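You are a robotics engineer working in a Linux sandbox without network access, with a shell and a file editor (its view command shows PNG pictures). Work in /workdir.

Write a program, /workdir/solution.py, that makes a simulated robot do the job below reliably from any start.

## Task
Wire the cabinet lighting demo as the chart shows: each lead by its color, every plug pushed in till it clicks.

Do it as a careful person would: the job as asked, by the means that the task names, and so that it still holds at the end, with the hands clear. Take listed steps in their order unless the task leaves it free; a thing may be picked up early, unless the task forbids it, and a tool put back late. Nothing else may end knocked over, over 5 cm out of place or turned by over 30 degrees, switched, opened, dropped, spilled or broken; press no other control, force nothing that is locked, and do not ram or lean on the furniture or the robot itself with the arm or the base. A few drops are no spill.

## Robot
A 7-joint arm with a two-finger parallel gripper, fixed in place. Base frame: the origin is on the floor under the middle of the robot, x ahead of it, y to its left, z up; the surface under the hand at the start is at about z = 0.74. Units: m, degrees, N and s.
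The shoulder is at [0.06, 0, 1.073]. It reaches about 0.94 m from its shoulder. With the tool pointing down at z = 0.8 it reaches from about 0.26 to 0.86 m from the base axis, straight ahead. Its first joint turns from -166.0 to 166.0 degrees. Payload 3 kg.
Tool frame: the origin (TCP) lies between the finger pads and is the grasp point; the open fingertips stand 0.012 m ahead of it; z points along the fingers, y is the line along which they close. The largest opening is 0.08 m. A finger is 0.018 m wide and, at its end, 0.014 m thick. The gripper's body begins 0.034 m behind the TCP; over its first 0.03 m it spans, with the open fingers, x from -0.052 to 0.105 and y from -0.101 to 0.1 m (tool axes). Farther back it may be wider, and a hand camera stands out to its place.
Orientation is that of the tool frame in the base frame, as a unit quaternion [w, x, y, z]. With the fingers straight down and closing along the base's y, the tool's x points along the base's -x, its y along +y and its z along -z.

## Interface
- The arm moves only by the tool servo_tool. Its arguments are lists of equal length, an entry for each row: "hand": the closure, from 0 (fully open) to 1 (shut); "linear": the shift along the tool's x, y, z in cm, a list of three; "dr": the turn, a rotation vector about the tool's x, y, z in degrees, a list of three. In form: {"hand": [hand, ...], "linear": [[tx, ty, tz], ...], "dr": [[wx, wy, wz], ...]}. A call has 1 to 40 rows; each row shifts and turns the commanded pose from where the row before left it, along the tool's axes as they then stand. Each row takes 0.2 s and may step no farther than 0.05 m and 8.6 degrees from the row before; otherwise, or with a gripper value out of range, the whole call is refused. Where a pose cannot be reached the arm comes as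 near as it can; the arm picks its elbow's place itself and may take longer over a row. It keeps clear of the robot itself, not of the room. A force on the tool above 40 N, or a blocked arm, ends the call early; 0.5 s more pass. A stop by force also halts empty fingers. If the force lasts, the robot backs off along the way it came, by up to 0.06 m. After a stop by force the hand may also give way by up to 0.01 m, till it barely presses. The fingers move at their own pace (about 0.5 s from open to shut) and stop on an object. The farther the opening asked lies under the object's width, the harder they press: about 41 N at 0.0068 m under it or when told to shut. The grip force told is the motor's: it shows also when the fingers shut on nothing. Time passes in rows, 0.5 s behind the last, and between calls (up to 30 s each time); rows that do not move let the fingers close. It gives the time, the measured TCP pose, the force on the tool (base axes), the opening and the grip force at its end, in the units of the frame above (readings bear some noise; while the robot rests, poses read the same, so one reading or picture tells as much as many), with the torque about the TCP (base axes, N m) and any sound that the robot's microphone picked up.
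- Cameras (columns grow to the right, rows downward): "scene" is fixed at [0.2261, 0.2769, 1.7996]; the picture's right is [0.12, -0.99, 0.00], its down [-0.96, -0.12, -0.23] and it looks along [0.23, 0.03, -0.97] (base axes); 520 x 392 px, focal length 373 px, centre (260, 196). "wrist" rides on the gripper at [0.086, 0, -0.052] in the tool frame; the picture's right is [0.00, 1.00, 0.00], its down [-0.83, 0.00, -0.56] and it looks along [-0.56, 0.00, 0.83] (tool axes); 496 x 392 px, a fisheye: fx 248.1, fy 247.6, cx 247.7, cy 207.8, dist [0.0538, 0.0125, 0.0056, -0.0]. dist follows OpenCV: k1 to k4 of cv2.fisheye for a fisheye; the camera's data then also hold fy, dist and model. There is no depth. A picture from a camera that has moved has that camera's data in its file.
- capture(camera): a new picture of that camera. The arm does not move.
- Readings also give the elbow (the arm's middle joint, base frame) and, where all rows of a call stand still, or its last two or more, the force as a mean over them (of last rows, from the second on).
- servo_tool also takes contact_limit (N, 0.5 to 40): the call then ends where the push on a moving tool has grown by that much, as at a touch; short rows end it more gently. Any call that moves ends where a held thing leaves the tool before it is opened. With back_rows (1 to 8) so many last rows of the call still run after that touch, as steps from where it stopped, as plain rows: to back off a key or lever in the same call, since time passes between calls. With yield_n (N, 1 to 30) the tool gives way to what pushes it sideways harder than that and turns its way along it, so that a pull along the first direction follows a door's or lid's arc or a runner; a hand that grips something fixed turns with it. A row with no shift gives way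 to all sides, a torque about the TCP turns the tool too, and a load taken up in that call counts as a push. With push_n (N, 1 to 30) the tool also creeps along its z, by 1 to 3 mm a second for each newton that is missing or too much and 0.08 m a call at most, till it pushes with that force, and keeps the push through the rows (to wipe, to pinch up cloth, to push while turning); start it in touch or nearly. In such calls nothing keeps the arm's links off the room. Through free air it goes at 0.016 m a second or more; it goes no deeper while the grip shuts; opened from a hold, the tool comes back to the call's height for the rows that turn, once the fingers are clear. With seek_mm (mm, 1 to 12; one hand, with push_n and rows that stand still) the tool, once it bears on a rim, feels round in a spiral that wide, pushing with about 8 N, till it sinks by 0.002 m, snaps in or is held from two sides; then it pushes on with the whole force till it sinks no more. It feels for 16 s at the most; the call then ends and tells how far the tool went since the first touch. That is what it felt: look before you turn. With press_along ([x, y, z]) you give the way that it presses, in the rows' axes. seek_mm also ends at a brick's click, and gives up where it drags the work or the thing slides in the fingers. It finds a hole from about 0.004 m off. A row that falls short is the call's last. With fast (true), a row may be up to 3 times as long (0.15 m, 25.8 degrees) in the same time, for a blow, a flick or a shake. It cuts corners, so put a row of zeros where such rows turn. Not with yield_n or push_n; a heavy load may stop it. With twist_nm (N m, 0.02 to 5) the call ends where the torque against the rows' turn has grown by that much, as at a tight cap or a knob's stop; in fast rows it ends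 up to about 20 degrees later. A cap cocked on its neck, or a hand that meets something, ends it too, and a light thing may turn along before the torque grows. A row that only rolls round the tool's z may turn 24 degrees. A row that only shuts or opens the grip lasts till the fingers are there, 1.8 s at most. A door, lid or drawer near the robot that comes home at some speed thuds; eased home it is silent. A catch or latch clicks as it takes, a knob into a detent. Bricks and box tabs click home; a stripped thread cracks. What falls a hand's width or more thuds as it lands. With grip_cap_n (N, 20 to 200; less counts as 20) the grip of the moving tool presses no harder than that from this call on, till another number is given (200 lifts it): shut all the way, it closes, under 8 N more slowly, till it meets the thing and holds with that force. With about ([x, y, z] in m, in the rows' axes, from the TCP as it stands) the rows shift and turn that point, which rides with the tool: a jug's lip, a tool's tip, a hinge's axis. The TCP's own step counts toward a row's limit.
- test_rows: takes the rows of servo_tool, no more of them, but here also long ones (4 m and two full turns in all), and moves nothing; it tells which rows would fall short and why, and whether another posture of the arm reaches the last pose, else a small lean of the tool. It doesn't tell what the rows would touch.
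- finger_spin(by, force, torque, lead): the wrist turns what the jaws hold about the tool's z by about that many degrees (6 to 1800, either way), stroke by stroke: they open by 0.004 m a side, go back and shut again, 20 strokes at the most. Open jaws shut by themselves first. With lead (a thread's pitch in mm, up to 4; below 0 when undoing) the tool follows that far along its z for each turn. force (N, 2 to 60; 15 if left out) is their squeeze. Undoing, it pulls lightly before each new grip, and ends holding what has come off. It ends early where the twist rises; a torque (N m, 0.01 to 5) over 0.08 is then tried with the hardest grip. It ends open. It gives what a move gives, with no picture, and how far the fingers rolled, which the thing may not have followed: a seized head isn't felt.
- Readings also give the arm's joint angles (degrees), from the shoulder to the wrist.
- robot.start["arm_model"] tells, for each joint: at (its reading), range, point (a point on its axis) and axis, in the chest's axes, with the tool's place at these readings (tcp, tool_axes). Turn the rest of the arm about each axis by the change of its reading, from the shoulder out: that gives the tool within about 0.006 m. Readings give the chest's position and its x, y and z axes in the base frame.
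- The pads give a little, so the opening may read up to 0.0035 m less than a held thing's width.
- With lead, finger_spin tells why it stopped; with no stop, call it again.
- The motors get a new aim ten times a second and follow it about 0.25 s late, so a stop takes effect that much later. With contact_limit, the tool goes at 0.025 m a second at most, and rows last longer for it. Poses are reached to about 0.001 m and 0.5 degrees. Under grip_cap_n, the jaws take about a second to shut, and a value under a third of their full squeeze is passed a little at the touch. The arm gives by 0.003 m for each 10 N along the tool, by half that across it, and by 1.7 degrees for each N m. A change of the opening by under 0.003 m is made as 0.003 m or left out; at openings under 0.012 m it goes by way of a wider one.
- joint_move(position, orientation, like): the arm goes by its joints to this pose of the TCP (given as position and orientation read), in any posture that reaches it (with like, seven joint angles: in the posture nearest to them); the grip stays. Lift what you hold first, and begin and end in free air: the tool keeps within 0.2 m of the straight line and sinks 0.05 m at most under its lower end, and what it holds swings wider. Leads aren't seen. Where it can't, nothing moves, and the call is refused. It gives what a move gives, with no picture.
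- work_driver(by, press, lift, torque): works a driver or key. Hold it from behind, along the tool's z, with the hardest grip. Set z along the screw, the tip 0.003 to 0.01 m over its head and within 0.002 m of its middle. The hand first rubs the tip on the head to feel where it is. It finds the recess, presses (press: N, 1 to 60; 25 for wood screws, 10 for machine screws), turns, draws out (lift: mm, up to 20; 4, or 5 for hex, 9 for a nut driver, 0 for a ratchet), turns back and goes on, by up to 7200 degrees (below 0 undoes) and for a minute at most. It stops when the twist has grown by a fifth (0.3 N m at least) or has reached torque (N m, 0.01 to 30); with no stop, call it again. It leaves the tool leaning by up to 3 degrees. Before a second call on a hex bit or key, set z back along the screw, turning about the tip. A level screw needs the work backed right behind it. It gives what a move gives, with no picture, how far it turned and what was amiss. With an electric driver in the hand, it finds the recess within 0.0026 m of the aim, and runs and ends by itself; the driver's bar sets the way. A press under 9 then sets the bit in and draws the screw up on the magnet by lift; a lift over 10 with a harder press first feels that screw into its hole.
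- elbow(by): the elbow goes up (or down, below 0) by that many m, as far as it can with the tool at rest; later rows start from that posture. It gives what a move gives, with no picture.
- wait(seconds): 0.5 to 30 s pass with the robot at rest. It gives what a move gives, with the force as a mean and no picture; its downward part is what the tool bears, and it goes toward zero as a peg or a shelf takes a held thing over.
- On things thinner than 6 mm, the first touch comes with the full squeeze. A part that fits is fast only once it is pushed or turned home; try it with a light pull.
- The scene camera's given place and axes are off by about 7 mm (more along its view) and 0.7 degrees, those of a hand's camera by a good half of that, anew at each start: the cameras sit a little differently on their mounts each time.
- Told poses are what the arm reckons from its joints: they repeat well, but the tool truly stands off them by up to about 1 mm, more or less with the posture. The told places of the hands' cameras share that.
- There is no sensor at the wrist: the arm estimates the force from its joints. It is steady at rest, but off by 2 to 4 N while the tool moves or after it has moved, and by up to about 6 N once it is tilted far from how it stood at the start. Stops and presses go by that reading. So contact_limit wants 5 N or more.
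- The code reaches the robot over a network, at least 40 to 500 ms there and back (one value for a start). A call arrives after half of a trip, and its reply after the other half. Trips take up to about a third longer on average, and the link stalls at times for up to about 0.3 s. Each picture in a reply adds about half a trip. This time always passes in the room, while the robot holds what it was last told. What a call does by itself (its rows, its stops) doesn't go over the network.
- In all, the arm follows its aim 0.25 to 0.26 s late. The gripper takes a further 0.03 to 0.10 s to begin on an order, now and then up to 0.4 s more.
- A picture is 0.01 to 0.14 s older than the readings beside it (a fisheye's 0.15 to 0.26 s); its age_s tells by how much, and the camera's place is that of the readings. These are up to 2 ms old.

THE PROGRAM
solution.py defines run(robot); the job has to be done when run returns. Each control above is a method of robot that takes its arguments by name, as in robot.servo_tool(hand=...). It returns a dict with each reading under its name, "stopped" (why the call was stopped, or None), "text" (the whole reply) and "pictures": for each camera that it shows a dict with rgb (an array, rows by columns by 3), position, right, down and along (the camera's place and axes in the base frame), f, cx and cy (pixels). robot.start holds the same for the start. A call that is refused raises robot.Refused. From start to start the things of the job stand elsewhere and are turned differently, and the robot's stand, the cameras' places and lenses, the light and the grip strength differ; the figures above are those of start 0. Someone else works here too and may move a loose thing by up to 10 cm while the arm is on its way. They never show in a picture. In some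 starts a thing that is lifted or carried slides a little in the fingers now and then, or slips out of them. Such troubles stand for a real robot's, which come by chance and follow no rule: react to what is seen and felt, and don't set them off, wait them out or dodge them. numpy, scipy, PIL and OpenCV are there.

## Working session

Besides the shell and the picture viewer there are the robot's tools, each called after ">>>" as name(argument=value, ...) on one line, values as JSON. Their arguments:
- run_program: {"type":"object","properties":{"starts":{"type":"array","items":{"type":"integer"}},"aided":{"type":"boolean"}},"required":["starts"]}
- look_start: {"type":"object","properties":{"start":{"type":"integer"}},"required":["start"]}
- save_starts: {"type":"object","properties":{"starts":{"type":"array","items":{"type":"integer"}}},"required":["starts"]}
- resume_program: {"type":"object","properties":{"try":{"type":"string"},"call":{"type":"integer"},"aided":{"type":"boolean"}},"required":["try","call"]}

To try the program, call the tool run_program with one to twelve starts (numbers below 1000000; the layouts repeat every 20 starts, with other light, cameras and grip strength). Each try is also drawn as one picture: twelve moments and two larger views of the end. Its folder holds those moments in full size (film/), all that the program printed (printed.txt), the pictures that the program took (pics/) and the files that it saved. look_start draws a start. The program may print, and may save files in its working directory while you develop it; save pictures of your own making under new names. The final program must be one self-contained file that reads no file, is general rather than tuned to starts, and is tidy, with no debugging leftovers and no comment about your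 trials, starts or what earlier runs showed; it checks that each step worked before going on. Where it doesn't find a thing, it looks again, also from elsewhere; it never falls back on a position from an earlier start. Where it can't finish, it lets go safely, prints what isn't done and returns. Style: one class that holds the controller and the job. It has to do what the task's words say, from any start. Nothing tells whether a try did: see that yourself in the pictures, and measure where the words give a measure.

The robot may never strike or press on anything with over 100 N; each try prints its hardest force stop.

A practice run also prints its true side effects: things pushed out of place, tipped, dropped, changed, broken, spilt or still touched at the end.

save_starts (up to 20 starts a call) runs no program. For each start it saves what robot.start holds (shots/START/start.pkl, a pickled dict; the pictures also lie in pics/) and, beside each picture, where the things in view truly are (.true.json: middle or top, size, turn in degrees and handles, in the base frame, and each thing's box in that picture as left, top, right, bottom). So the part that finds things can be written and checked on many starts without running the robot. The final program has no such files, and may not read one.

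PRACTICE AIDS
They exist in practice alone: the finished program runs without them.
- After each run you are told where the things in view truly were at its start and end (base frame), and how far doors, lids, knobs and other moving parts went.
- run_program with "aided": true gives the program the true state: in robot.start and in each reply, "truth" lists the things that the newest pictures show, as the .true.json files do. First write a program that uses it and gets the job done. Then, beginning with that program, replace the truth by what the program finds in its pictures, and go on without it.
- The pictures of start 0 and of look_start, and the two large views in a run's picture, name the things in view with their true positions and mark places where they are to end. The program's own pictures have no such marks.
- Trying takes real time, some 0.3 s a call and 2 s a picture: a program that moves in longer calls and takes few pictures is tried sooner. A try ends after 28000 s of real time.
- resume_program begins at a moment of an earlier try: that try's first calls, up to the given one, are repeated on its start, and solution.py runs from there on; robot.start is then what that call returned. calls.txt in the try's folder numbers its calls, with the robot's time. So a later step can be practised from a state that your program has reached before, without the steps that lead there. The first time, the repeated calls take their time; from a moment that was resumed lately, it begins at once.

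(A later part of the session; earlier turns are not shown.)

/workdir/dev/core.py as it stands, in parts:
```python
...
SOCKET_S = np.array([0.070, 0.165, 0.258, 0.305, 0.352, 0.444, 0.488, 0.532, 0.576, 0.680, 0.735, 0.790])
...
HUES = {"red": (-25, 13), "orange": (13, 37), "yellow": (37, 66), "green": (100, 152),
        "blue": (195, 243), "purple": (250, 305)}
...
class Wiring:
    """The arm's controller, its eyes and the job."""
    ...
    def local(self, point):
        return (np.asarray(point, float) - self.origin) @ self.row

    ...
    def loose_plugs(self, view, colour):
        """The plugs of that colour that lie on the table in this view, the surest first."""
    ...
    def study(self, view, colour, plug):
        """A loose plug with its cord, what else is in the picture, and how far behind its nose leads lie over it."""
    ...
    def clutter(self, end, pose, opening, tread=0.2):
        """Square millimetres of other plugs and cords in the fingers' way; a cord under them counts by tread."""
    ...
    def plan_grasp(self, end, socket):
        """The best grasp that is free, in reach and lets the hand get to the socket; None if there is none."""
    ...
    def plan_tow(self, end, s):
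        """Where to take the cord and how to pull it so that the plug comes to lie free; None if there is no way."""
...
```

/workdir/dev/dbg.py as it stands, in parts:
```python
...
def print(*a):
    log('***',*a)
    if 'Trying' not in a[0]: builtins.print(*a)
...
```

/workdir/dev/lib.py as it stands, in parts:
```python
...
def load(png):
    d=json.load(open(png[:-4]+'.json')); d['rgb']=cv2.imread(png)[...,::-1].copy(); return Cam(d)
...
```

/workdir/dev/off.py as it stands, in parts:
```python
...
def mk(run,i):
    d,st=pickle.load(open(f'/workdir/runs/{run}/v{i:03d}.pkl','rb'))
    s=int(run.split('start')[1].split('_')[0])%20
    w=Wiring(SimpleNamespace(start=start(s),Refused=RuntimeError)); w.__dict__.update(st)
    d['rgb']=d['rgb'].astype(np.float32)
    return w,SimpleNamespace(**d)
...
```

```bash
cd /workdir/dev; cat > replan.py <<'E'
from off import *
import glob,re,sys
from multiprocessing import Pool
cases=[]
for f in sorted(glob.glob('/workdir/runs/0[23]*/log.txt')):
    run=f.split('/')[-2]
    if run[:3] not in ('023','024','036','037','039') or run=='039_start1219': continue
    L=open(f).read().split('\n'); last=[]
    for i,l in enumerate(L):
        m=re.match(r'^([A-Z]+) t',l)
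        if m: last=[]; col=m[1].lower()
        m=re.search(r'take \((\S+) (\S+) b(\S+) .*v(\d+) -> (\S+) .* clut (\d+) tilt (\d+) back (\d+) sw (\S+) op (\d+)',l)
        if m: last.append((int(m[6]),int(m[4]),float(m[1]),float(m[2]),None if m[5]=='None' else int(m[5]),int(m[8]),int(m[10])))
        if l.startswith('  hover') and last:
            if min(last)[0]>=3: cases.append((run,col,*min(last),'STOP' in L[i+1]))
            last=[]
def job(c):
    run,col,cl,vid,s,n,sock,back,op,stop=c
    w,v=mk(run,vid); w.tries={k:Counter() for k in HUES}; w.blocked=[]
    P=[p for p in w.loose_plugs(v,col) if np.linalg.norm(w.local(p.centre)[:2]-(s,n))<0.01]
    if not P: return None
    e=w.study(v,col,P[0]); out=[]
    for tread in (0.2,0.6,1):
        w.clutter=lambda end,pose,opening,tread=tread:Wiring.clutter(w,end,pose,opening,tread)
        p=w.plan_grasp(e,sock); out.append(p and (round(p.clutter),round(p.back*1e3),p.swivel,round(p.opening*1e3)))
    del w.clutter
    t=w.plan_tow(e,s if sock is None else SOCKET_S[sock])
    return c,bool(e.nose_covered),{k[0]:int(x*1e3) for k,x in e.covers.items()},out,t and round(float(t.cost),1),len(e.cord)
cv2.setNumThreads(1)
print(len(cases))
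with Pool(2) as p: R=[r for r in p.imap(job,cases) if r]
pickle.dump(R,open('replan.pkl','wb'))
E
time OMP_NUM_THREADS=1 python3 replan.py; python3 - <<'E'
import pickle
R=pickle.load(open('replan.pkl','rb'))
for c,nose,cov,out,t,n in sorted(R,key=lambda r:(r[1],r[3][0][0] if r[3][0] else 999)):
    if nose or c[-1] or c[2]>12: print(c[0][1:3]+c[0][9:],c[3],c[1][0],'STOP' if c[-1] else '','nose' if nose else '',{k:v for k,v in cov.items() if v<60} or '',*[','.join(map(str,o)) if o else None for o in out],'tow',t,n)
print(len(R))
E
```

```text
166
371012 62 r STOP   7,2,0,26 9,2,0,19 2,2,-25,36 tow 6.4 40
371000 33 g STOP   8,5,0,19 16,2,0,19 27,2,0,19 tow 5.3 40
24226 38 y STOP   9,9,-12,31 8,2,-25,29 14,2,-25,29 tow 30.1 40
24237 55 o STOP   10,5,0,26 8,2,0,19 11,2,0,19 tow 4.9 40
391206 69 g STOP   11,5,0,26 6,2,0,19 9,2,0,19 tow 41.0 32
24227 69 g    12,2,0,26 15,2,12,24 24,2,12,24 tow 3.7 40
24237 28 r STOP   12,2,0,26 14,2,0,19 23,2,0,19 tow 2.3 40
24223 24 y    13,5,0,26 6,13,0,19 0,13,-25,36 tow 1.1 40
24226 44 y    13,5,0,19 31,2,0,19 50,2,0,19 tow 13.6 40
391206 49 y STOP   13,2,0,26 22,2,0,19 36,2,0,19 tow 1.7 40
391207 82 p STOP   13,2,0,19 38,5,0,19 60,5,0,19 tow 2.1 40
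23210 22 y   {'p': 44} 14,5,0,19 42,5,0,19 68,5,0,19 tow 3.5 35
24226 61 b   {'r': 32} 14,2,0,26 10,2,12,24 17,2,12,24 tow 2.2 40
24226 68 g    14,5,0,26 3,13,0,19 5,13,0,19 tow 1.3 40
24236 64 y    14,5,0,26 5,13,0,19 8,13,0,19 tow 1.1 40
361166 61 b   {'r': 32} 14,2,0,26 12,2,12,24 16,2,12,24 tow 2.2 40
361166 68 g    14,5,0,26 2,13,0,19 4,13,0,19 tow 1.3 40
371010 22 y STOP  {'p': 48} 14,5,0,19 42,5,0,19 67,5,0,19 tow 3.5 38
24223 59 r    15,2,12,31 17,2,12,24 27,2,12,24 tow 1.7 40
24230 22 y   {'p': 44} 15,5,0,19 45,5,0,19 72,5,0,19 tow 3.4 34
361026 57 b   {'r': 32} 15,2,0,26 11,2,12,24 18,2,12,24 tow 2.2 40
371008 67 y    15,5,0,26 8,13,0,19 1,13,-25,36 tow 1.1 40
371016 109 g    15,2,-12,24 20,2,-12,24 24,2,-12,24 tow 71.0 40
23210 56 b STOP  {'g': 40} 16,5,0,19 38,2,0,19 36,2,-25,29 tow 2.2 37
23214 42 r STOP   16,2,0,19 45,2,0,19 71,2,0,19 tow 4.5 40
361139 42 r    16,2,0,26 26,2,0,19 40,2,0,19 tow 4.5 40
24223 63 b    17,13,25,29 32,13,25,29 53,13,25,29 tow 1.8 32
24236 54 o STOP   17,5,0,26 18,13,0,19 30,13,0,19 tow 1.6 40
391207 65 g    17,5,0,19 27,2,0,19 46,2,0,19 tow 3.8 40
23201 36 g    18,13,0,19 19,13,0,19 20,13,0,19 tow 1.5 40
361041 57 g    20,13,0,19 22,13,0,19 23,13,0,19 tow 1.5 40
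23200 17 b    21,5,0,26 56,5,0,26 94,5,0,26 tow 30.1 40
23211 26 r    21,5,0,26 43,5,0,19 65,2,0,19 tow 3.1 40
24227 26 r STOP   21,5,0,26 18,13,0,19 30,13,0,19 tow 1.5 40
361031 26 r    21,5,0,26 40,5,0,19 61,2,0,19 tow 3.0 40
371003 91 r    21,13,-12,31 64,13,-12,31 107,13,-12,31 tow 3.5 40
391211 30 r    21,5,0,26 46,5,0,19 71,2,0,19 tow 3.1 40
391213 79 b   {'r': 44} 21,5,-25,36 27,5,-25,29 41,5,-25,29 tow 2.2 39
24231 26 r    22,5,0,26 35,2,0,19 58,2,0,19 tow 2.9 40
371015 60 y STOP  {'p': 28} 22,2,0,19 47,2,0,19 54,2,-12,24 tow 1.6 38
391206 30 p    22,2,0,19 56,2,0,19 92,2,0,19 tow 3.1 40
24250 22 y   {'p': 48} 23,5,0,26 33,2,0,19 55,2,0,19 tow 3.5 36
361179 73 p    24,2,0,26 44,2,0,19 73,2,0,19 tow 10.8 40
371000 17 b    24,5,0,26 59,5,0,26 95,5,0,26 tow 31.1 40
371007 72 o STOP   24,5,0,26 59,5,0,26 96,5,0,26 tow 3.7 37
391207 56 g    26,5,0,19 83,5,0,26 128,5,0,26 tow 7.0 35
24238 41 g    27,2,0,19 68,2,0,19 81,2,25,29 tow None 40
371004 90 p    28,2,0,26 63,2,0,19 77,2,25,29 tow 44.8 40
371007 80 g    29,13,0,19 85,13,0,19 142,13,0,19 tow 47.1 10
24227 60 g STOP   30,13,0,19 83,13,0,19 133,13,12,31 tow 49.8 8
371005 60 b    30,2,0,19 73,2,0,19 84,13,-25,36 tow 10.5 40
371015 37 g    30,5,0,26 44,13,0,19 74,13,0,19 tow 1.7 40
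23215 33 g    31,5,0,26 47,13,0,19 79,13,0,19 tow 1.7 40
361026 26 p    34,2,0,19 85,2,0,19 102,9,-25,36 tow 3.2 40
371007 67 o    37,2,0,26 37,2,0,26 37,2,0,26 tow 7.6 37
371018 45 g    37,2,0,19 74,2,0,19 87,2,25,29 tow None 40
24227 49 o    38,2,0,26 38,2,0,26 38,2,0,26 tow 7.6 37
23201 33 g STOP  {'r': 40} 39,2,0,19 92,2,0,19 138,5,12,31 tow 3.7 40
361166 26 p STOP   39,2,0,19 101,2,0,19 135,2,-25,29 tow 3.2 40
391207 45 o    45,2,0,26 45,2,0,26 45,2,0,26 tow 10.2 36
371016 74 r    46,2,0,19 92,2,0,19 134,2,0,19 tow 2.1 40
361139 54 y    57,5,0,19 63,2,0,26 63,2,0,26 tow 36.3 32
361179 54 y    67,5,0,19 76,5,0,26 76,5,0,26 tow None 32
23210 48 g STOP  {'o': 40} 97,2,0,19 123,2,0,19 157,5,0,26 tow 37.4 40
391202 81 r    98,13,0,19 111,13,0,19 130,5,-12,31 tow 39.8 40
391214 87 g    111,9,12,31 111,9,12,31 111,9,12,31 tow None 1
361166 36 y    114,5,-25,36 114,5,-25,36 114,5,-25,36 tow None 4
371016 58 g    149,13,25,36 150,13,25,36 152,13,25,36 tow 51.0 40
391207 36 p STOP   306,2,25,29 323,2,25,29 341,2,25,36 tow 81.5 31
361166 73 g  nose  3,5,0,26 0,9,0,26 0,9,0,26 tow 1.8 40
361191 30 g  nose  3,9,0,26 1,13,0,26 1,13,0,26 tow 1.1 38
391206 66 r  nose  3,5,0,26 2,9,0,26 2,9,0,26 tow 2.8 40
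391207 61 g  nose  3,9,0,26 0,13,0,26 0,13,0,26 tow 1.2 35
391214 70 r  nose  3,5,0,26 6,5,0,26 10,5,0,26 tow 3.1 40
361041 45 r  nose  4,5,0,26 4,5,0,26 4,5,0,26 tow 1.7 22
391214 63 r  nose  4,5,0,26 4,5,0,26 4,5,0,26 tow 1.7 21
23201 25 r  nose  5,5,0,26 5,5,0,26 5,5,0,26 tow 2.0 22
24225 70 r  nose  5,5,0,26 2,9,0,26 2,9,0,26 tow 1.8 40
24227 38 y  nose  5,13,0,26 3,13,-12,31 5,13,-12,31 tow 1.4 36
24236 25 r  nose  5,5,0,26 5,5,0,26 5,5,0,26 tow 1.9 14
371010 59 b  nose  5,5,0,26 4,9,0,26 0,13,0,26 tow 1.1 32
24226 52 r  nose  6,5,0,26 0,13,0,26 1,13,0,26 tow 2.4 40
361026 48 r  nose  6,5,0,26 5,9,0,26 1,13,0,26 tow 2.7 40
361166 52 r  nose  6,5,0,26 5,9,0,26 2,13,0,26 tow 3.0 40
371007 56 y  nose  6,13,0,26 4,13,-12,31 0,9,-25,36 tow 1.4 36
391214 66 r  nose  6,5,0,26 6,5,0,26 6,5,0,26 tow 1.3 29
371016 27 r  nose  7,5,0,26 7,5,0,26 7,5,0,26 tow 1.7 14
391216 27 r  nose  7,5,0,26 7,5,0,26 7,5,0,26 tow 2.0 11
23209 46 r  nose  8,5,0,26 8,5,0,26 8,5,0,26 tow 1.9 22
23209 62 y  nose  8,9,0,26 14,13,0,26 0,13,-25,36 tow 1.1 40
361139 38 r  nose  8,13,0,26 3,13,0,19 3,13,0,19 tow 1.3 13
371004 57 r  nose  8,5,0,26 9,5,0,26 9,5,0,26 tow 4.1 26
361049 38 y  nose  9,9,0,26 16,13,0,26 0,13,-25,36 tow 1.1 37
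36233 22 b  nose  11,9,0,26 11,13,0,19 18,13,0,19 tow 1.3 40
23210 78 r  nose  12,13,0,26 5,13,-25,36 5,13,-25,36 tow 1.7 40
23213 22 b  nose  12,9,0,26 13,13,0,19 21,13,0,19 tow 1.3 40
23215 65 y  nose  12,13,0,19 2,13,-25,36 4,13,-25,36 tow 1.1 37
391206 92 r  nose  12,13,0,26 15,13,0,19 24,13,0,19 tow 1.6 40
391213 22 b  nose  12,9,0,26 11,13,0,19 18,13,0,19 tow 1.3 40
391209 49 y  nose  13,5,0,26 13,13,0,26 9,13,0,19 tow 1.1 36
24230 52 b  nose  14,13,0,19 38,13,0,19 22,13,-25,29 tow 1.1 36
371010 75 r  nose  14,13,0,26 3,13,25,36 4,13,25,36 tow 1.3 40
24230 68 r  nose  15,13,0,19 9,13,25,36 13,13,25,36 tow 1.2 40
24250 68 r  nose  15,13,0,26 2,13,25,36 2,13,25,36 tow 1.2 40
371012 36 g  nose  15,13,0,19 42,13,0,19 70,13,0,19 tow 1.8 40
361026 69 g  nose  16,9,0,26 20,13,0,19 34,13,0,19 tow 1.3 40
391201 92 r STOP nose  16,2,0,19 42,2,0,19 68,2,0,19 tow 2.6 40
24250 52 b  nose  17,13,0,19 43,13,0,19 35,13,-25,29 tow 1.3 38
361179 38 r STOP nose  17,13,0,26 11,13,0,19 12,13,0,19 tow 1.9 14
371010 55 b  nose  18,13,0,19 45,13,0,19 37,13,-25,29 tow 1.3 40
361191 26 r STOP nose  20,5,0,26 36,5,0,19 54,2,0,19 tow 3.0 40
371007 39 r  nose  21,13,0,19 59,13,0,19 97,13,0,19 tow 1.9 40
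391213 71 r  nose  22,13,12,31 23,13,12,31 25,13,12,31 tow 1.3 40
36233 67 r STOP nose  23,13,0,26 39,13,0,19 65,13,0,19 tow 1.4 40
391201 77 r  nose  26,5,0,19 77,5,0,26 102,13,0,19 tow 1.7 19
23210 72 r STOP nose  34,13,0,19 66,13,0,19 104,5,-12,31 tow 1.4 40
391214 76 g STOP nose  37,5,0,19 80,5,12,24 126,5,12,31 tow 2.4 40
23210 112 r  nose  None None None tow 4.3 33
157
real	1m17.529s
user	2m30.438s
sys	0m0.719s
```

```bash
cd /workdir && ls && wc -l src/*.py && cat src/60_job.py
```

```text
__pycache__
build.sh
dev
pics
runs
shots
solution.py
src
start0
  159 src/00_head.py
  146 src/10_arm.py
   79 src/20_eyes.py
  171 src/30_row.py
  129 src/40_plugs.py
   64 src/50_cords.py
  509 src/60_job.py
    4 src/90_tail.py
 1261 total
    # ---------------------------------------------------------------- finding the leads

    def free_sockets(self, colour):
        return [k for k in range(12) if self.wanted[k] == colour and k not in self.plugged]

    def span(self, colour):
        """The s of the lead's two sockets."""
        return [SOCKET_S[k] for k in range(12) if self.wanted[k] == colour]

    def loose_s(self, colour):
        return sorted(self.local(point)[0] for point in self.loose[colour])

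    def look_down(self, point, height=0.15):
        """A picture from above that shows the point and the cord behind it."""
        s, n, _ = self.local(point)
        self.travel(*self.first_pose(
            [(self.world((s, min(n + 0.005, -0.03) - back, height)), self.hand_axes(self.heading(0), tilt))
             for back in (0, 0.025, 0.05, 0.09) for tilt in (-12, 0, 10, 20)], room=0.02))
        view = self.look()
        view.aim = point
        return view

    def scan(self, shift=0.0, n=-0.13):
        """Looks along the whole table and notes where the loose plugs lie."""
        places = np.linspace(0.06, 0.76, 4) + shift
        if self.local(self.position)[0] > places.mean():
            places = places[::-1]
        views = [self.look_down(self.world((s, n, 0)), 0.18) for s in places]
        for colour in HUES:
            count = len(self.free_sockets(colour))
            plugs = [plug for view in views if count for plug in self.loose_plugs(view, colour)]
            self.loose[colour], self.lies_under[colour] = [], set()
            for plug in sorted(plugs, key=lambda plug: -plug.fit - plug.score):
                if len(self.loose[colour]) < count and self.distance(plug.centre, self.loose[colour]) > 0.018:
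                    nearest = min(views, key=lambda view: np.linalg.norm(view.aim - plug.centre))
                    self.loose[colour].append(plug.centre)
                    self.lies_under[colour].update(self.study(nearest, colour, plug).covers)

    def find_lead(self, colour):
        """The lead's loose plugs from left to right, seen afresh, and the picture."""
        count = len(self.free_sockets(colour))
        for search in (None, (0, -0.13), (0.05, -0.2), (-0.08, -0.08)):
            if search:
                self.scan(*search)
            if self.loose[colour]:
                view = self.look_down(np.mean(self.loose[colour], 0))
                plugs = sorted(self.loose_plugs(view, colour), key=lambda plug: -plug.fit - plug.score)[:count]
                if len(plugs) == count or (plugs and search):
                    self.loose[colour] = [plug.centre for plug in plugs]
                    return sorted(plugs, key=lambda plug: self.local(plug.centre)[0]), view
        raise Trouble(f"no loose {colour} plug is to be seen")

    def close_look(self, colour, plug, behind=0.0):
        """Studies a plug in a new picture from above it, or from that far behind it."""
        view = self.look_down(plug.centre - behind * plug.axes[:, 0])
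        for other in self.loose_plugs(view, colour):
            if np.linalg.norm(other.centre - plug.centre) < 0.02:
                return self.study(view, colour, other)
        raise Trouble(f"the {colour} plug is no longer where it lay")

    # ---------------------------------------------------------------- moving a plug

    def grasp_pose(self, plug, tilt, back=0.005, swivel=0, lift=0.0018):
        """The tool's pose for a grasp that far behind the body's middle, the fingertips lift above its underside."""
        ahead = self.unit(plug.axes[:, 0] * (1, 1, 0))
        axes = self.hand_axes(self.turn(np.radians(swivel) * UP) @ ahead, tilt)
        position = plug.centre - back * ahead
        rest = max(plug.centre[2] - BODY[2], self.origin[2])
        position[2] = rest + lift - 0.012 * axes[2, 2] + 0.009 * abs(axes[2, 0])
        return position, axes

    def can_lower(self, pose, opening):
        position, axes = pose
        return (abs(self.bearing(-axes[:, 0])) < 85
                and min(self.clearance(position + h * UP, axes, opening) for h in (0, 0.025, 0.05)) > 0.004
                and all(self.posture(position + h * UP, axes) is not None for h in (0, 0.05)))

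    def hold_of(self, plug, position, axes, tilt):
        """The plug's pose in the tool frame once the fingers, at this pose, have centred and squared it."""
        return SimpleNamespace(centre=(plug.centre - position) @ axes * (1, 0, 1),
                               axes=self.hand_axes(np.array([1.0, 0, 0]), tilt).T)

    def can_plug(self, held, socket, spare):
        """Whether the hand leans clear of the device, and the arm reaches that far past home, with the plug so held."""
        position, axes = self.line_up(held, socket, -spare)
        tilt = np.degrees(np.arcsin(axes[:, 2] @ self.row[:, 1]))
        least = (12 if SOCKET_S[socket] > DEVICES[-1, 0, 0] else 1) + 600 * spare
        return least < tilt < 36 and self.posture(position, axes) is not None

    def plan_grasp(self, end, socket):
        """The best grasp that is free, in reach and lets the hand get to the socket; None if there is none."""
        plans = []
        for (rank, tilt), back in product(enumerate((15, 20, 10, 25, 5)), (0.005, 0.009, 0.002, 0.013)):
            held = self.hold_of(end.plug, *self.grasp_pose(end.plug, tilt, back), tilt)
            if socket is not None and not self.can_plug(held, socket, 0.006):
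                continue
            tight = socket is not None and not self.can_plug(held, socket, 0.01)
            for gap, swivel in product((0.026, 0.019), (0, -12, 12, -25, 25)):
                pose, opening = self.grasp_pose(end.plug, tilt, back, swivel), gap + 0.0004 * abs(swivel)
                clutter = self.clutter(end, pose, opening)
                cost = (clutter / 6 + 0.3 * rank + 200 * abs(back - 0.005) + 1.5 * (gap < 0.02) + abs(swivel) / 8
                        + 2 * tight)
                plans.append(SimpleNamespace(cost=cost, clutter=clutter, pose=pose, tilt=tilt, back=back,
                                             swivel=swivel, opening=opening))
        return next((plan for plan in sorted(plans, key=lambda plan: plan.cost)
                     if self.can_lower(plan.pose, plan.opening)), None)

    def shut_at(self, position, axes, short):
        """Lowers the fingers to a pose, or to within short of it, and shuts them; if they catch, they open wider."""
        for wider in (0.008, None):
            if self.slide(position + 0.014 * UP, axes, step=0.005, contact_limit=7):
                self.slide(position, axes, step=0.0015, contact_limit=5)
            if self.position[2] < position[2] + short:
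                return self.grip(0)
            self.slide(position + 0.025 * UP, axes, step=0.005)
            if wider and self.clearance(position, axes, self.opening + wider) > 0.003:
                self.grip(self.opening + wider)
        self.blocked.append(position)
        raise Trouble("the fingers met something on their way down")

    def grasp(self, end, plan, loose=True):
        """Takes hold of the plug, after a second look if it is loose; gives its pose in the tool frame."""
        self.grip(plan.opening)
        self.travel(plan.pose[0] + 0.05 * UP, plan.pose[1])
        plug = end.plug
        if loose:
            plug = self.fit_plug([end.view, self.look()], end.colour, plug, (0.004, 0.004, 0.003, 0.05, 0.08, 0.15))
        if plug.fit < 0.3:
            raise Trouble(f"the {end.colour} plug is no longer where it lay")
        position, axes = self.grasp_pose(plug, plan.tilt, plan.back, plan.swivel)
        self.shut_at(position, axes, 0.004)
        if not 0.0095 < self.width < (0.0125 if loose else 0.017):
            self.blocked.append(position)
            raise Trouble(f"the fingers did not get the {end.colour} plug by its sides")
        return self.hold_of(plug, self.position, self.axes, plan.tilt)

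    def pick(self, end, plan):
        """Lifts the plug, after drawing its nose out from under any cord; gives its pose in the tool frame."""
        held = self.grasp(end, plan)
        back = self.position - 0.035 * end.plug.axes[:, 0] + 0.002 * UP
        if end.nose_covered and self.can_lower((back, self.axes), self.width):
            self.slide(back, step=0.005, contact_limit=CORD_PULL)
        if not self.slide(self.position + 0.042 * UP, step=0.005, contact_limit=CORD_PULL):
            raise Trouble(f"the {end.colour} plug did not come up")
        self.tries[end.colour].clear()
        return held

    def tool_for(self, held, centre, ahead):
        """The tool's pose that puts the held plug there."""
        axes = self.plug_at(centre, ahead).axes @ held.axes.T
        return centre - axes @ held.centre, axes

    def lay_aside(self, end, plan, s):
        """Lays the plug on a free spot near s, pointing at the devices."""
        self.shifts[end.colour] += 1
        spots = []
        for shift, n in product(np.arange(-0.02, 0.021, 0.01), np.arange(-0.16, -0.06, 0.01)):
            plug = self.plug_at(self.world((s + shift, n, BODY[2])), self.heading(0))
            pose = self.grasp_pose(plug, plan.tilt)
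            spots.append((self.clutter(end, pose, 0.034) / 6 + 50 * abs(shift) + 30 * abs(n + 0.1), plug, pose))
        spots.sort(key=lambda spot: spot[0])
        plug = next((plug for _, plug, pose in spots if self.can_lower(pose, 0.026)), None)
        if plug is None:
            raise Trouble("there is no spot to lay the plug")
        position, axes = self.tool_for(self.pick(end, plan), plug.centre, plug.axes[:, 0])
        self.carry(position + 0.04 * UP, axes)
        self.slide(position + 0.001 * UP, step=0.004, contact_limit=6)
        self.let_go()
        self.note_move(end, plug.centre)

    def note_move(self, end, place=None):
        """Notes that the plug now lies at that place, or is no longer loose."""
        others = [point for point in self.loose[end.colour] if np.linalg.norm(point - end.plug.centre) > 0.02]
        self.loose[end.colour] = others + ([] if place is None else [place])
        self.blocked, self.put_off = [], {}

    def cord_grasps(self, end):
        """For points along the cord: their number, the cord's way there and a grasp that is in reach."""
        for k in range(4, len(end.cord) - 2, 2):
            spot, ahead = end.cord[k], self.unit(end.cord[k - 2] - end.cord[k + 2])
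            if self.local(spot)[1] < TABLE_FRONT + 0.015:
                return
            piece = self.plug_at(spot, ahead if abs(self.bearing(ahead)) < 90 else -ahead)
            for swivel in (0, -20, 20, -40, 40):
                pose, opening = self.grasp_pose(piece, 0, 0, swivel, 0.001), 0.016 + 0.0002 * abs(swivel)
                if self.can_lower(pose, opening):
                    cost = self.clutter(end, pose, opening, tread=1) / 3 + 0.12 * k + abs(swivel) / 20
                    yield k, ahead, SimpleNamespace(cost=cost, pose=pose, opening=opening, swivel=swivel)
                    break

    def snag(self, end, s):
        """How far behind the plug's nose its cord runs under a lead that it would wind round on its way to s, or 0."""
        low, high = sorted((self.local(end.plug.centre)[0], s))

        def winds(name):
            fixed = [SOCKET_S[k] for k in self.plugged if self.wanted[k] == name]
            leaves_loop = len(fixed) == 2 and not min(fixed) < s < max(fixed)
            return leaves_loop or any(low - 0.01 < place < high + 0.01 for place in fixed + self.loose_s(name))

        return max((behind for name, behind in end.covers.items() if winds(name)), default=0)

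    def plan_tow(self, end, s):
        """Where to take the cord and how to pull it so that the plug comes to lie free; None if there is no way."""
        fixed = [self.sockets[k] - 0.035 * self.row[:, 1] for k in self.plugged if self.wanted[k] == end.colour]
        snag, tows = self.snag(end, s), []
        for (k, ahead, grasp), angle, far in product(self.cord_grasps(end), range(-60, 61, 20),
                                                     np.arange(0.03, 0.155, 0.015)):
            pull, length = -far * self.turn(np.radians(angle) * UP) @ ahead, BODY[0] + (k + 1) * CORD_STEP
            taut = (end.cord[k] + pull - end.plug.centre) * (1, 1, 0)
            gone = np.linalg.norm(taut) - length
            plug = self.plug_at(end.plug.centre + gone * self.unit(taut), -self.unit(taut))
            slack = all(np.linalg.norm(end.cord[k] + pull - point) < LEAD_LENGTH - length - 0.06 for point in fixed)
            if slack and gone > 0.025 and TABLE_FRONT + 0.035 < self.local(plug.centre)[1] < -0.06:
                under = snag - gone * (length > snag)
                cost = (grasp.cost + 20 * far + 100 * (far - gone) + abs(angle) / 40
                        + (under > 0) * min(6 + 250 * under, TANGLE) + (self.bearing(plug.axes[:, 0]) / 45) ** 2
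                        + self.clutter(end, self.grasp_pose(plug, 15, back=0), 0.03) / 6)
                steer = self.turn(np.radians(angle - grasp.swivel) * (k < 10) * UP)
                tows.append(SimpleNamespace(cost=cost, pose=grasp.pose, opening=grasp.opening, plug=plug,
                                            goal=(grasp.pose[0] + pull + 0.003 * UP, steer @ grasp.pose[1])))
        return next((tow for tow in sorted(tows, key=lambda tow: tow.cost)
                     if self.can_lower(tow.goal, tow.opening)
                     and any(self.can_lower(self.grasp_pose(tow.plug, 15, swivel=swivel), 0.04)
                             for swivel in (0, -25, 25))), None)

    def tow(self, end, plan):
        """Draws a plug out from under other cords by its own."""
        self.tries[end.colour]["tow"] += 1
        position, axes = plan.pose
        self.grip(plan.opening)
        self.travel(position + 0.04 * UP, axes)
        self.shut_at(position, axes, 0.0015 if self.setbacks[end.colour] < 4 else 0.004)
        if not 0.0004 < self.width < 0.005:
            self.blocked.append(position)
            raise Trouble(f"the fingers did not get the {end.colour} cord")
        self.slide(position + 0.003 * UP, axes, step=0.002)
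        self.slide(*plan.goal, step=0.005, contact_limit=CORD_PULL)
        self.let_go()
        self.note_move(end, plan.plug.centre)

    def plan_rake(self, end):
        """Where the shut fingers go down behind a plug that lies along the devices, to rake it away from them."""
        along = self.unit(end.plug.axes[:, 0] * (1, 1, 0))
        behind = np.sign(self.bearing(along)) * np.cross(along, UP)
        far = self.local(end.plug.centre)[1] + 0.14
        if abs(self.bearing(behind)) > 50 or far < 0.02:
            return None
        rakes = []
        for back in (0.014, 0.007, 0.021, 0.028, 0):
            spot = self.plug_at(end.plug.centre - back * along + 0.02 * behind, behind)
            pose = self.grasp_pose(spot, 15, back=0, lift=0.004)
            pull = -(far + 0.005) * self.unit(behind + self.row[:, 1])
            rakes.append(SimpleNamespace(cost=12 + 100 * abs(back - 0.014) + self.clutter(end, pose, 0) / 12,
                                         pose=pose, pull=pull, goal=(pose[0] + pull, pose[1])))
        return next((rake for rake in sorted(rakes, key=lambda rake: rake.cost)
                     if self.can_lower(rake.pose, 0) and self.can_lower(rake.goal, 0)), None)

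    def rake(self, end, plan):
        """Draws a plug away from the devices with the shut fingers."""
        self.tries[end.colour]["rake"] += 1
        self.grip(0)
        self.travel(plan.pose[0] + 0.04 * UP, plan.pose[1])
        self.shut_at(*plan.pose, 0.004)
        self.slide(self.position + plan.pull + 0.001 * UP, step=0.003, contact_limit=5)
        self.withdraw()
        self.note_move(end, end.plug.centre + plan.pull)

    def let_go(self):
        """Sets down what the fingers hold, unless it is in a socket, and takes the hand away."""
        s, n, h = self.local(self.position)
        if self.opening == 0 and self.width > 0.0004 and h > 0.022 and n < -0.034:
            self.slide(self.world((s, min(n, -0.1), h)), step=0.005, contact_limit=CORD_PULL)
            self.slide(self.position - (h - 0.017) * UP, step=0.004, contact_limit=6)
        self.withdraw()

    def withdraw(self):
        """Opens the fingers and takes the hand up, and back as far as it takes to be clear of the devices."""
        self.grip(self.opening or self.width + 0.013)
        rise = max(0.075 - self.local(self.position)[2], 0)
        for back in np.arange(0, 0.09, 0.01):
            position = self.position + self.row @ (0, -back, rise)
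            if self.clearance(position, self.axes, self.opening) > 0.015:
                break
        self.slide(position, step=0.01)

    # ---------------------------------------------------------------- plugging it in

    def check_hold(self, colour, held):
        """Measures how the plug now sits in the fingers."""
        view = self.look()
        if self.width < 0.009:
            raise Trouble(f"the {colour} plug slipped out of the fingers")
        guess = SimpleNamespace(centre=self.position + self.axes @ held.centre, axes=self.axes @ held.axes)
        plug = self.fit_plug([view], colour, guess, (0.001, 0.001, 0.002, 0.01, 0.06, 0.01), held=True)
        return SimpleNamespace(centre=(plug.centre - self.position) @ self.axes, axes=self.axes.T @ plug.axes)

    def line_up(self, held, socket, gap):
        """The tool's pose that puts the held plug on the socket's axis, that far from home."""
        return self.tool_for(held, self.seated(socket).centre - gap * self.row[:, 1], self.row[:, 1])

    def push(self, far):
        """Pushes the held plug straight on by that much, or till it bears hard."""
        self.slide(self.position + (far + 0.007) * self.row[:, 1], step=0.0008, contact_limit=PUSH)

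    def seek(self, wide):
        """Feels for the hole with the pin, in a spiral that many millimetres wide, and pushes."""
        self.servo(np.zeros((3, 3)), np.zeros((3, 3)), push_n=PUSH, seek_mm=wide,
                   press_along=(self.axes.T @ self.row[:, 1]).tolist())

    def draw_out(self):
        """Takes the held plug straight back out of its socket."""
        n = self.local(self.position)[1]
        self.slide(self.position - (n + 0.043) * self.row[:, 1], step=0.003, contact_limit=PUSH)
        self.popped = False

    def insert(self, colour, held, socket):
        """Sets the pin into the socket and pushes till it clicks; a plug that jams is drawn out and set anew."""
        for wide in (0, 4, 7):
            self.slide(*self.line_up(held, socket, 0.025), step=0.005, contact_limit=CORD_PULL)
            held, clicks = self.check_hold(colour, held), self.clicks
            if not self.can_plug(held, socket, 0):
                raise Trouble(f"the {colour} plug sits too askew in the fingers")
            home, axes = self.line_up(held, socket, 0)

            def gap():
                return (home - self.position) @ self.row[:, 1]

            self.slide(home - 0.014 * self.row[:, 1], axes, step=0.003, contact_limit=CORD_PULL)
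            if not wide:
                self.slide(home - 0.005 * self.row[:, 1], axes, step=0.001, contact_limit=7)
            if gap() > 0.008:
                self.seek(wide or 3)
            if self.clicks == clicks and gap() < 0.008:
                self.push(gap())
            if self.clicks > clicks:
                return self.release(socket)
            self.draw_out()
        raise Trouble(f"the {colour} plug did not click in {SOCKET_NAMES[socket]}")

    def plug_in(self, end, plan, socket):
        """Takes a loose plug to its socket and pushes it home."""
        held = self.pick(end, plan)
        position, axes = self.line_up(held, socket, 0.035)
        self.carry(position + 0.018 * UP, axes)
        self.insert(end.colour, held, socket)
        self.note_move(end)

    def seating(self, socket):
        """Looks at a socket: the plug that stands in it, with how far it is out, and the picture."""
        view = self.look_down(self.sockets[socket] - 0.05 * self.row[:, 1], 0.12)
        home, into = self.seated(socket).centre, self.row[:, 1]
        plugs = [self.fit_plug([view], self.wanted[socket], self.plug_at(home - out * into, into),
                               (0.004, 0.001, 0.0005, 0.05, 0.05, 0.1)) for out in (0, 0.004, 0.008)]
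        plug = max(plugs, key=lambda plug: plug.fit)
        plug.out = (home - plug.centre) @ into
        return plug if plug.fit > 0.35 and plug.out < 0.011 else None, view

    def reseat(self, colour, socket):
        """Looks whether a plug sticks in the socket; if so, pushes it home, or else puts it in anew."""
        plug, view = self.seating(socket)
        self.doubtful.remove(socket)
        if plug is None:
            self.clicked.discard(socket)
            return
        end = self.study(view, colour, plug)
        plan = self.plan_grasp(end, socket)
        if plan is None:
            raise Trouble(f"the {colour} plug can't be taken in {SOCKET_NAMES[socket]}")
        held, clicks = self.grasp(end, plan, loose=False), self.clicks
        self.push(plug.out)
        if self.clicks > clicks or (socket in self.clicked and plug.out < 0.004):
            return self.release(socket)
        self.draw_out()
        self.insert(colour, held, socket)

    def release(self, socket):
        """Lets go of a plug that has clicked, and makes sure of it."""
        self.plugged.add(socket)
        self.clicked.add(socket)
        self.withdraw()
        self.confirm(socket)

    def confirm(self, socket):
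        """Looks whether a plug is home and stands no farther out than it did; if not, it is due again."""
        plug, _ = self.seating(socket)
        if plug is not None and plug.out < self.deepest[socket] + 0.0008 * (1 + self.pushes[socket]):
            self.deepest[socket] = min(self.deepest[socket], plug.out)
        else:
            self.plugged.remove(socket)
            self.doubtful.add(socket)
            self.pushes[socket] += 1

    def inspect(self):
        """Looks at each plug that has clicked, to see that it is still home."""
        self.popped = False
        for socket in sorted(self.plugged, reverse=bool(self.local(self.position)[0] > 0.4)):
            self.confirm(socket)

    # ---------------------------------------------------------------- the job

    def elbow_room(self, colour, plug):
        """How far the nearest loose plug of another lead is."""
        return self.distance(plug.centre, [point for name in HUES if name != colour for point in self.loose[name]])

    def next_moves(self, colour, plugs):
        """Moves that don't twist the lead, the most pressing first: a plug, its socket or None, and its new s."""
        sockets = self.free_sockets(colour)
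        if len(plugs) == 1:
            socket = min(sockets, key=lambda k: np.linalg.norm(self.sockets[k] - plugs[0].centre))
            return [(plugs[0], socket, SOCKET_S[socket])]
        (left, right), (a, b) = (self.local(plug.centre)[0] for plug in plugs), SOCKET_S[sockets]
        drag = [np.linalg.norm(plugs[1 - k].centre - self.seated(sockets[k]).centre) for k in (0, 1)]
        ends = [k for k, untwisted in enumerate((a < right - 0.02, b > left + 0.02)) if untwisted]
        easy = sorted((k for k in ends if drag[k] < SLACK),
                      key=lambda k: min(self.elbow_room(colour, plugs[k]), 0.08) + drag[k] / 10)
        if easy or len(ends) == 2 or self.shifts[colour] >= 3:
            return [(plugs[k], sockets[k], (a, b)[k]) for k in easy or [min(ends, key=drag.__getitem__)]]
        if a >= right - 0.02:
            k, s = (1, min(a + 0.07, left + SLACK)) if right - left < 0.16 else (0, right - 0.06)
        else:
            k, s = (0, max(b - 0.07, right - SLACK)) if right - left < 0.16 else (1, left + 0.06)
        return [(plugs[k], None, s)]

    def next_lead(self):
        """The lead to work on: one that is begun, else the one whose loop will trap the fewest loose plugs."""
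        def cost(colour):
            a, b = self.span(colour)
            trapped = sum(0.3 if a < SOCKET_S[socket] < b else 1 for name in HUES if name != colour
                          for s, socket in zip(self.loose_s(name), self.free_sockets(name)) if a - 0.02 < s < b + 0.02)
            begun = len(self.free_sockets(colour)) == 1 or self.shifts[colour] > 0
            waits = sum(bool(self.free_sockets(name)) and colour not in self.lies_under[name]
                        for name in self.lies_under[colour])
            turn = self.setbacks[colour] // 2 + (colour in self.put_off)
            return turn, self.put_off.get(colour, 0), not begun, waits, trapped / (b - a)

        return min((colour for colour in HUES if self.free_sockets(colour)), key=cost, default=None)

    def plan_steps(self, end, socket, s):
        """What can be done with a plug, with the cost of each: to plug it in, to lay it aside, or first to free it."""
        plan, steps = self.plan_grasp(end, socket), []
        if plan is None and socket is not None:
            plan, socket, s = self.plan_grasp(end, None), None, self.local(end.plug.centre)[0]
        if plan:
            step = partial(self.lay_aside, end, plan, s) if socket is None else partial(self.plug_in, end, plan, socket)
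            steps.append((plan.clutter / 5 + TANGLE * (self.snag(end, s) > 0), step))
        if not steps or steps[0][0] > EASY:
            whole = end if len(end.cord) > 33 else self.close_look(end.colour, end.plug, 0.06)
            ways = {self.tow: self.plan_tow(whole, s),
                    self.rake: None if plan and plan.clutter < 60 else self.plan_rake(end)}
            steps += [(way.cost + 4 * self.tries[end.colour][step.__name__] ** 2, partial(step, end, way))
                      for step, way in ways.items() if way]
        return steps

    def work_on(self, colour):
        """One step on a lead, unless another lead had better be got out of its way first."""
        for socket in self.doubtful.intersection(self.free_sockets(colour)):
            return self.reseat(colour, socket)
        plugs, view = self.find_lead(colour)
        steps = []
        for plug, socket, s in self.next_moves(colour, plugs):
            if all(cost > EASY for cost, _ in steps):
                in_full_view = np.linalg.norm((plug.centre - view.aim)[:2]) < 0.06
                end = self.study(view, colour, plug) if in_full_view else self.close_look(colour, plug)
                steps += self.plan_steps(end, socket, s)
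        if not steps:
            raise Trouble(f"the {colour} plug can't be taken where it lies")
        cost, step = min(steps, key=lambda step: step[0])
        if cost > 25 and colour not in self.put_off and self.elbow_room(colour, end.plug) < 0.06:
            self.put_off[colour] = cost
            if self.next_lead() != colour:
                return
        step()

    def wire(self):
        """Works step by step till a last look at each socket shows its plug home."""
        self.scan()
        for _ in range(MOST_STEPS):
            colour = self.next_lead()
            try:
                if colour is None or self.popped:
                    self.inspect()
                    if len(self.plugged) == 12:
                        return
                else:
                    self.work_on(colour)
            except (Trouble, self.robot.Refused) as trouble:
                print(f"Trying again: {trouble}.")
                self.setbacks[colour] += 1
                self.doubtful.update(self.free_sockets(colour))
                self.let_go()
        raise Trouble("it took too many tries")

    def stand_back(self):
        self.travel(*self.first_pose([(self.world((0.42, n, 0.28)), self.hand_axes(self.heading(0), 10))
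                                      for n in (-0.16, -0.12, -0.2)]))

    def run(self):
        try:
            self.find_row()
            self.read_chart()
            self.survey()
            self.wire()
            self.stand_back()
            print("All twelve plugs clicked in as the chart shows and are still home.")
        except (Trouble, self.robot.Refused) as trouble:
            missing = [name for k, name in enumerate(SOCKET_NAMES) if k not in self.plugged]
            print(f"Stopped: {trouble}. Not done: {', '.join(missing) or 'the last check'}.")
            if self.origin is not None:
                self.let_go()
```

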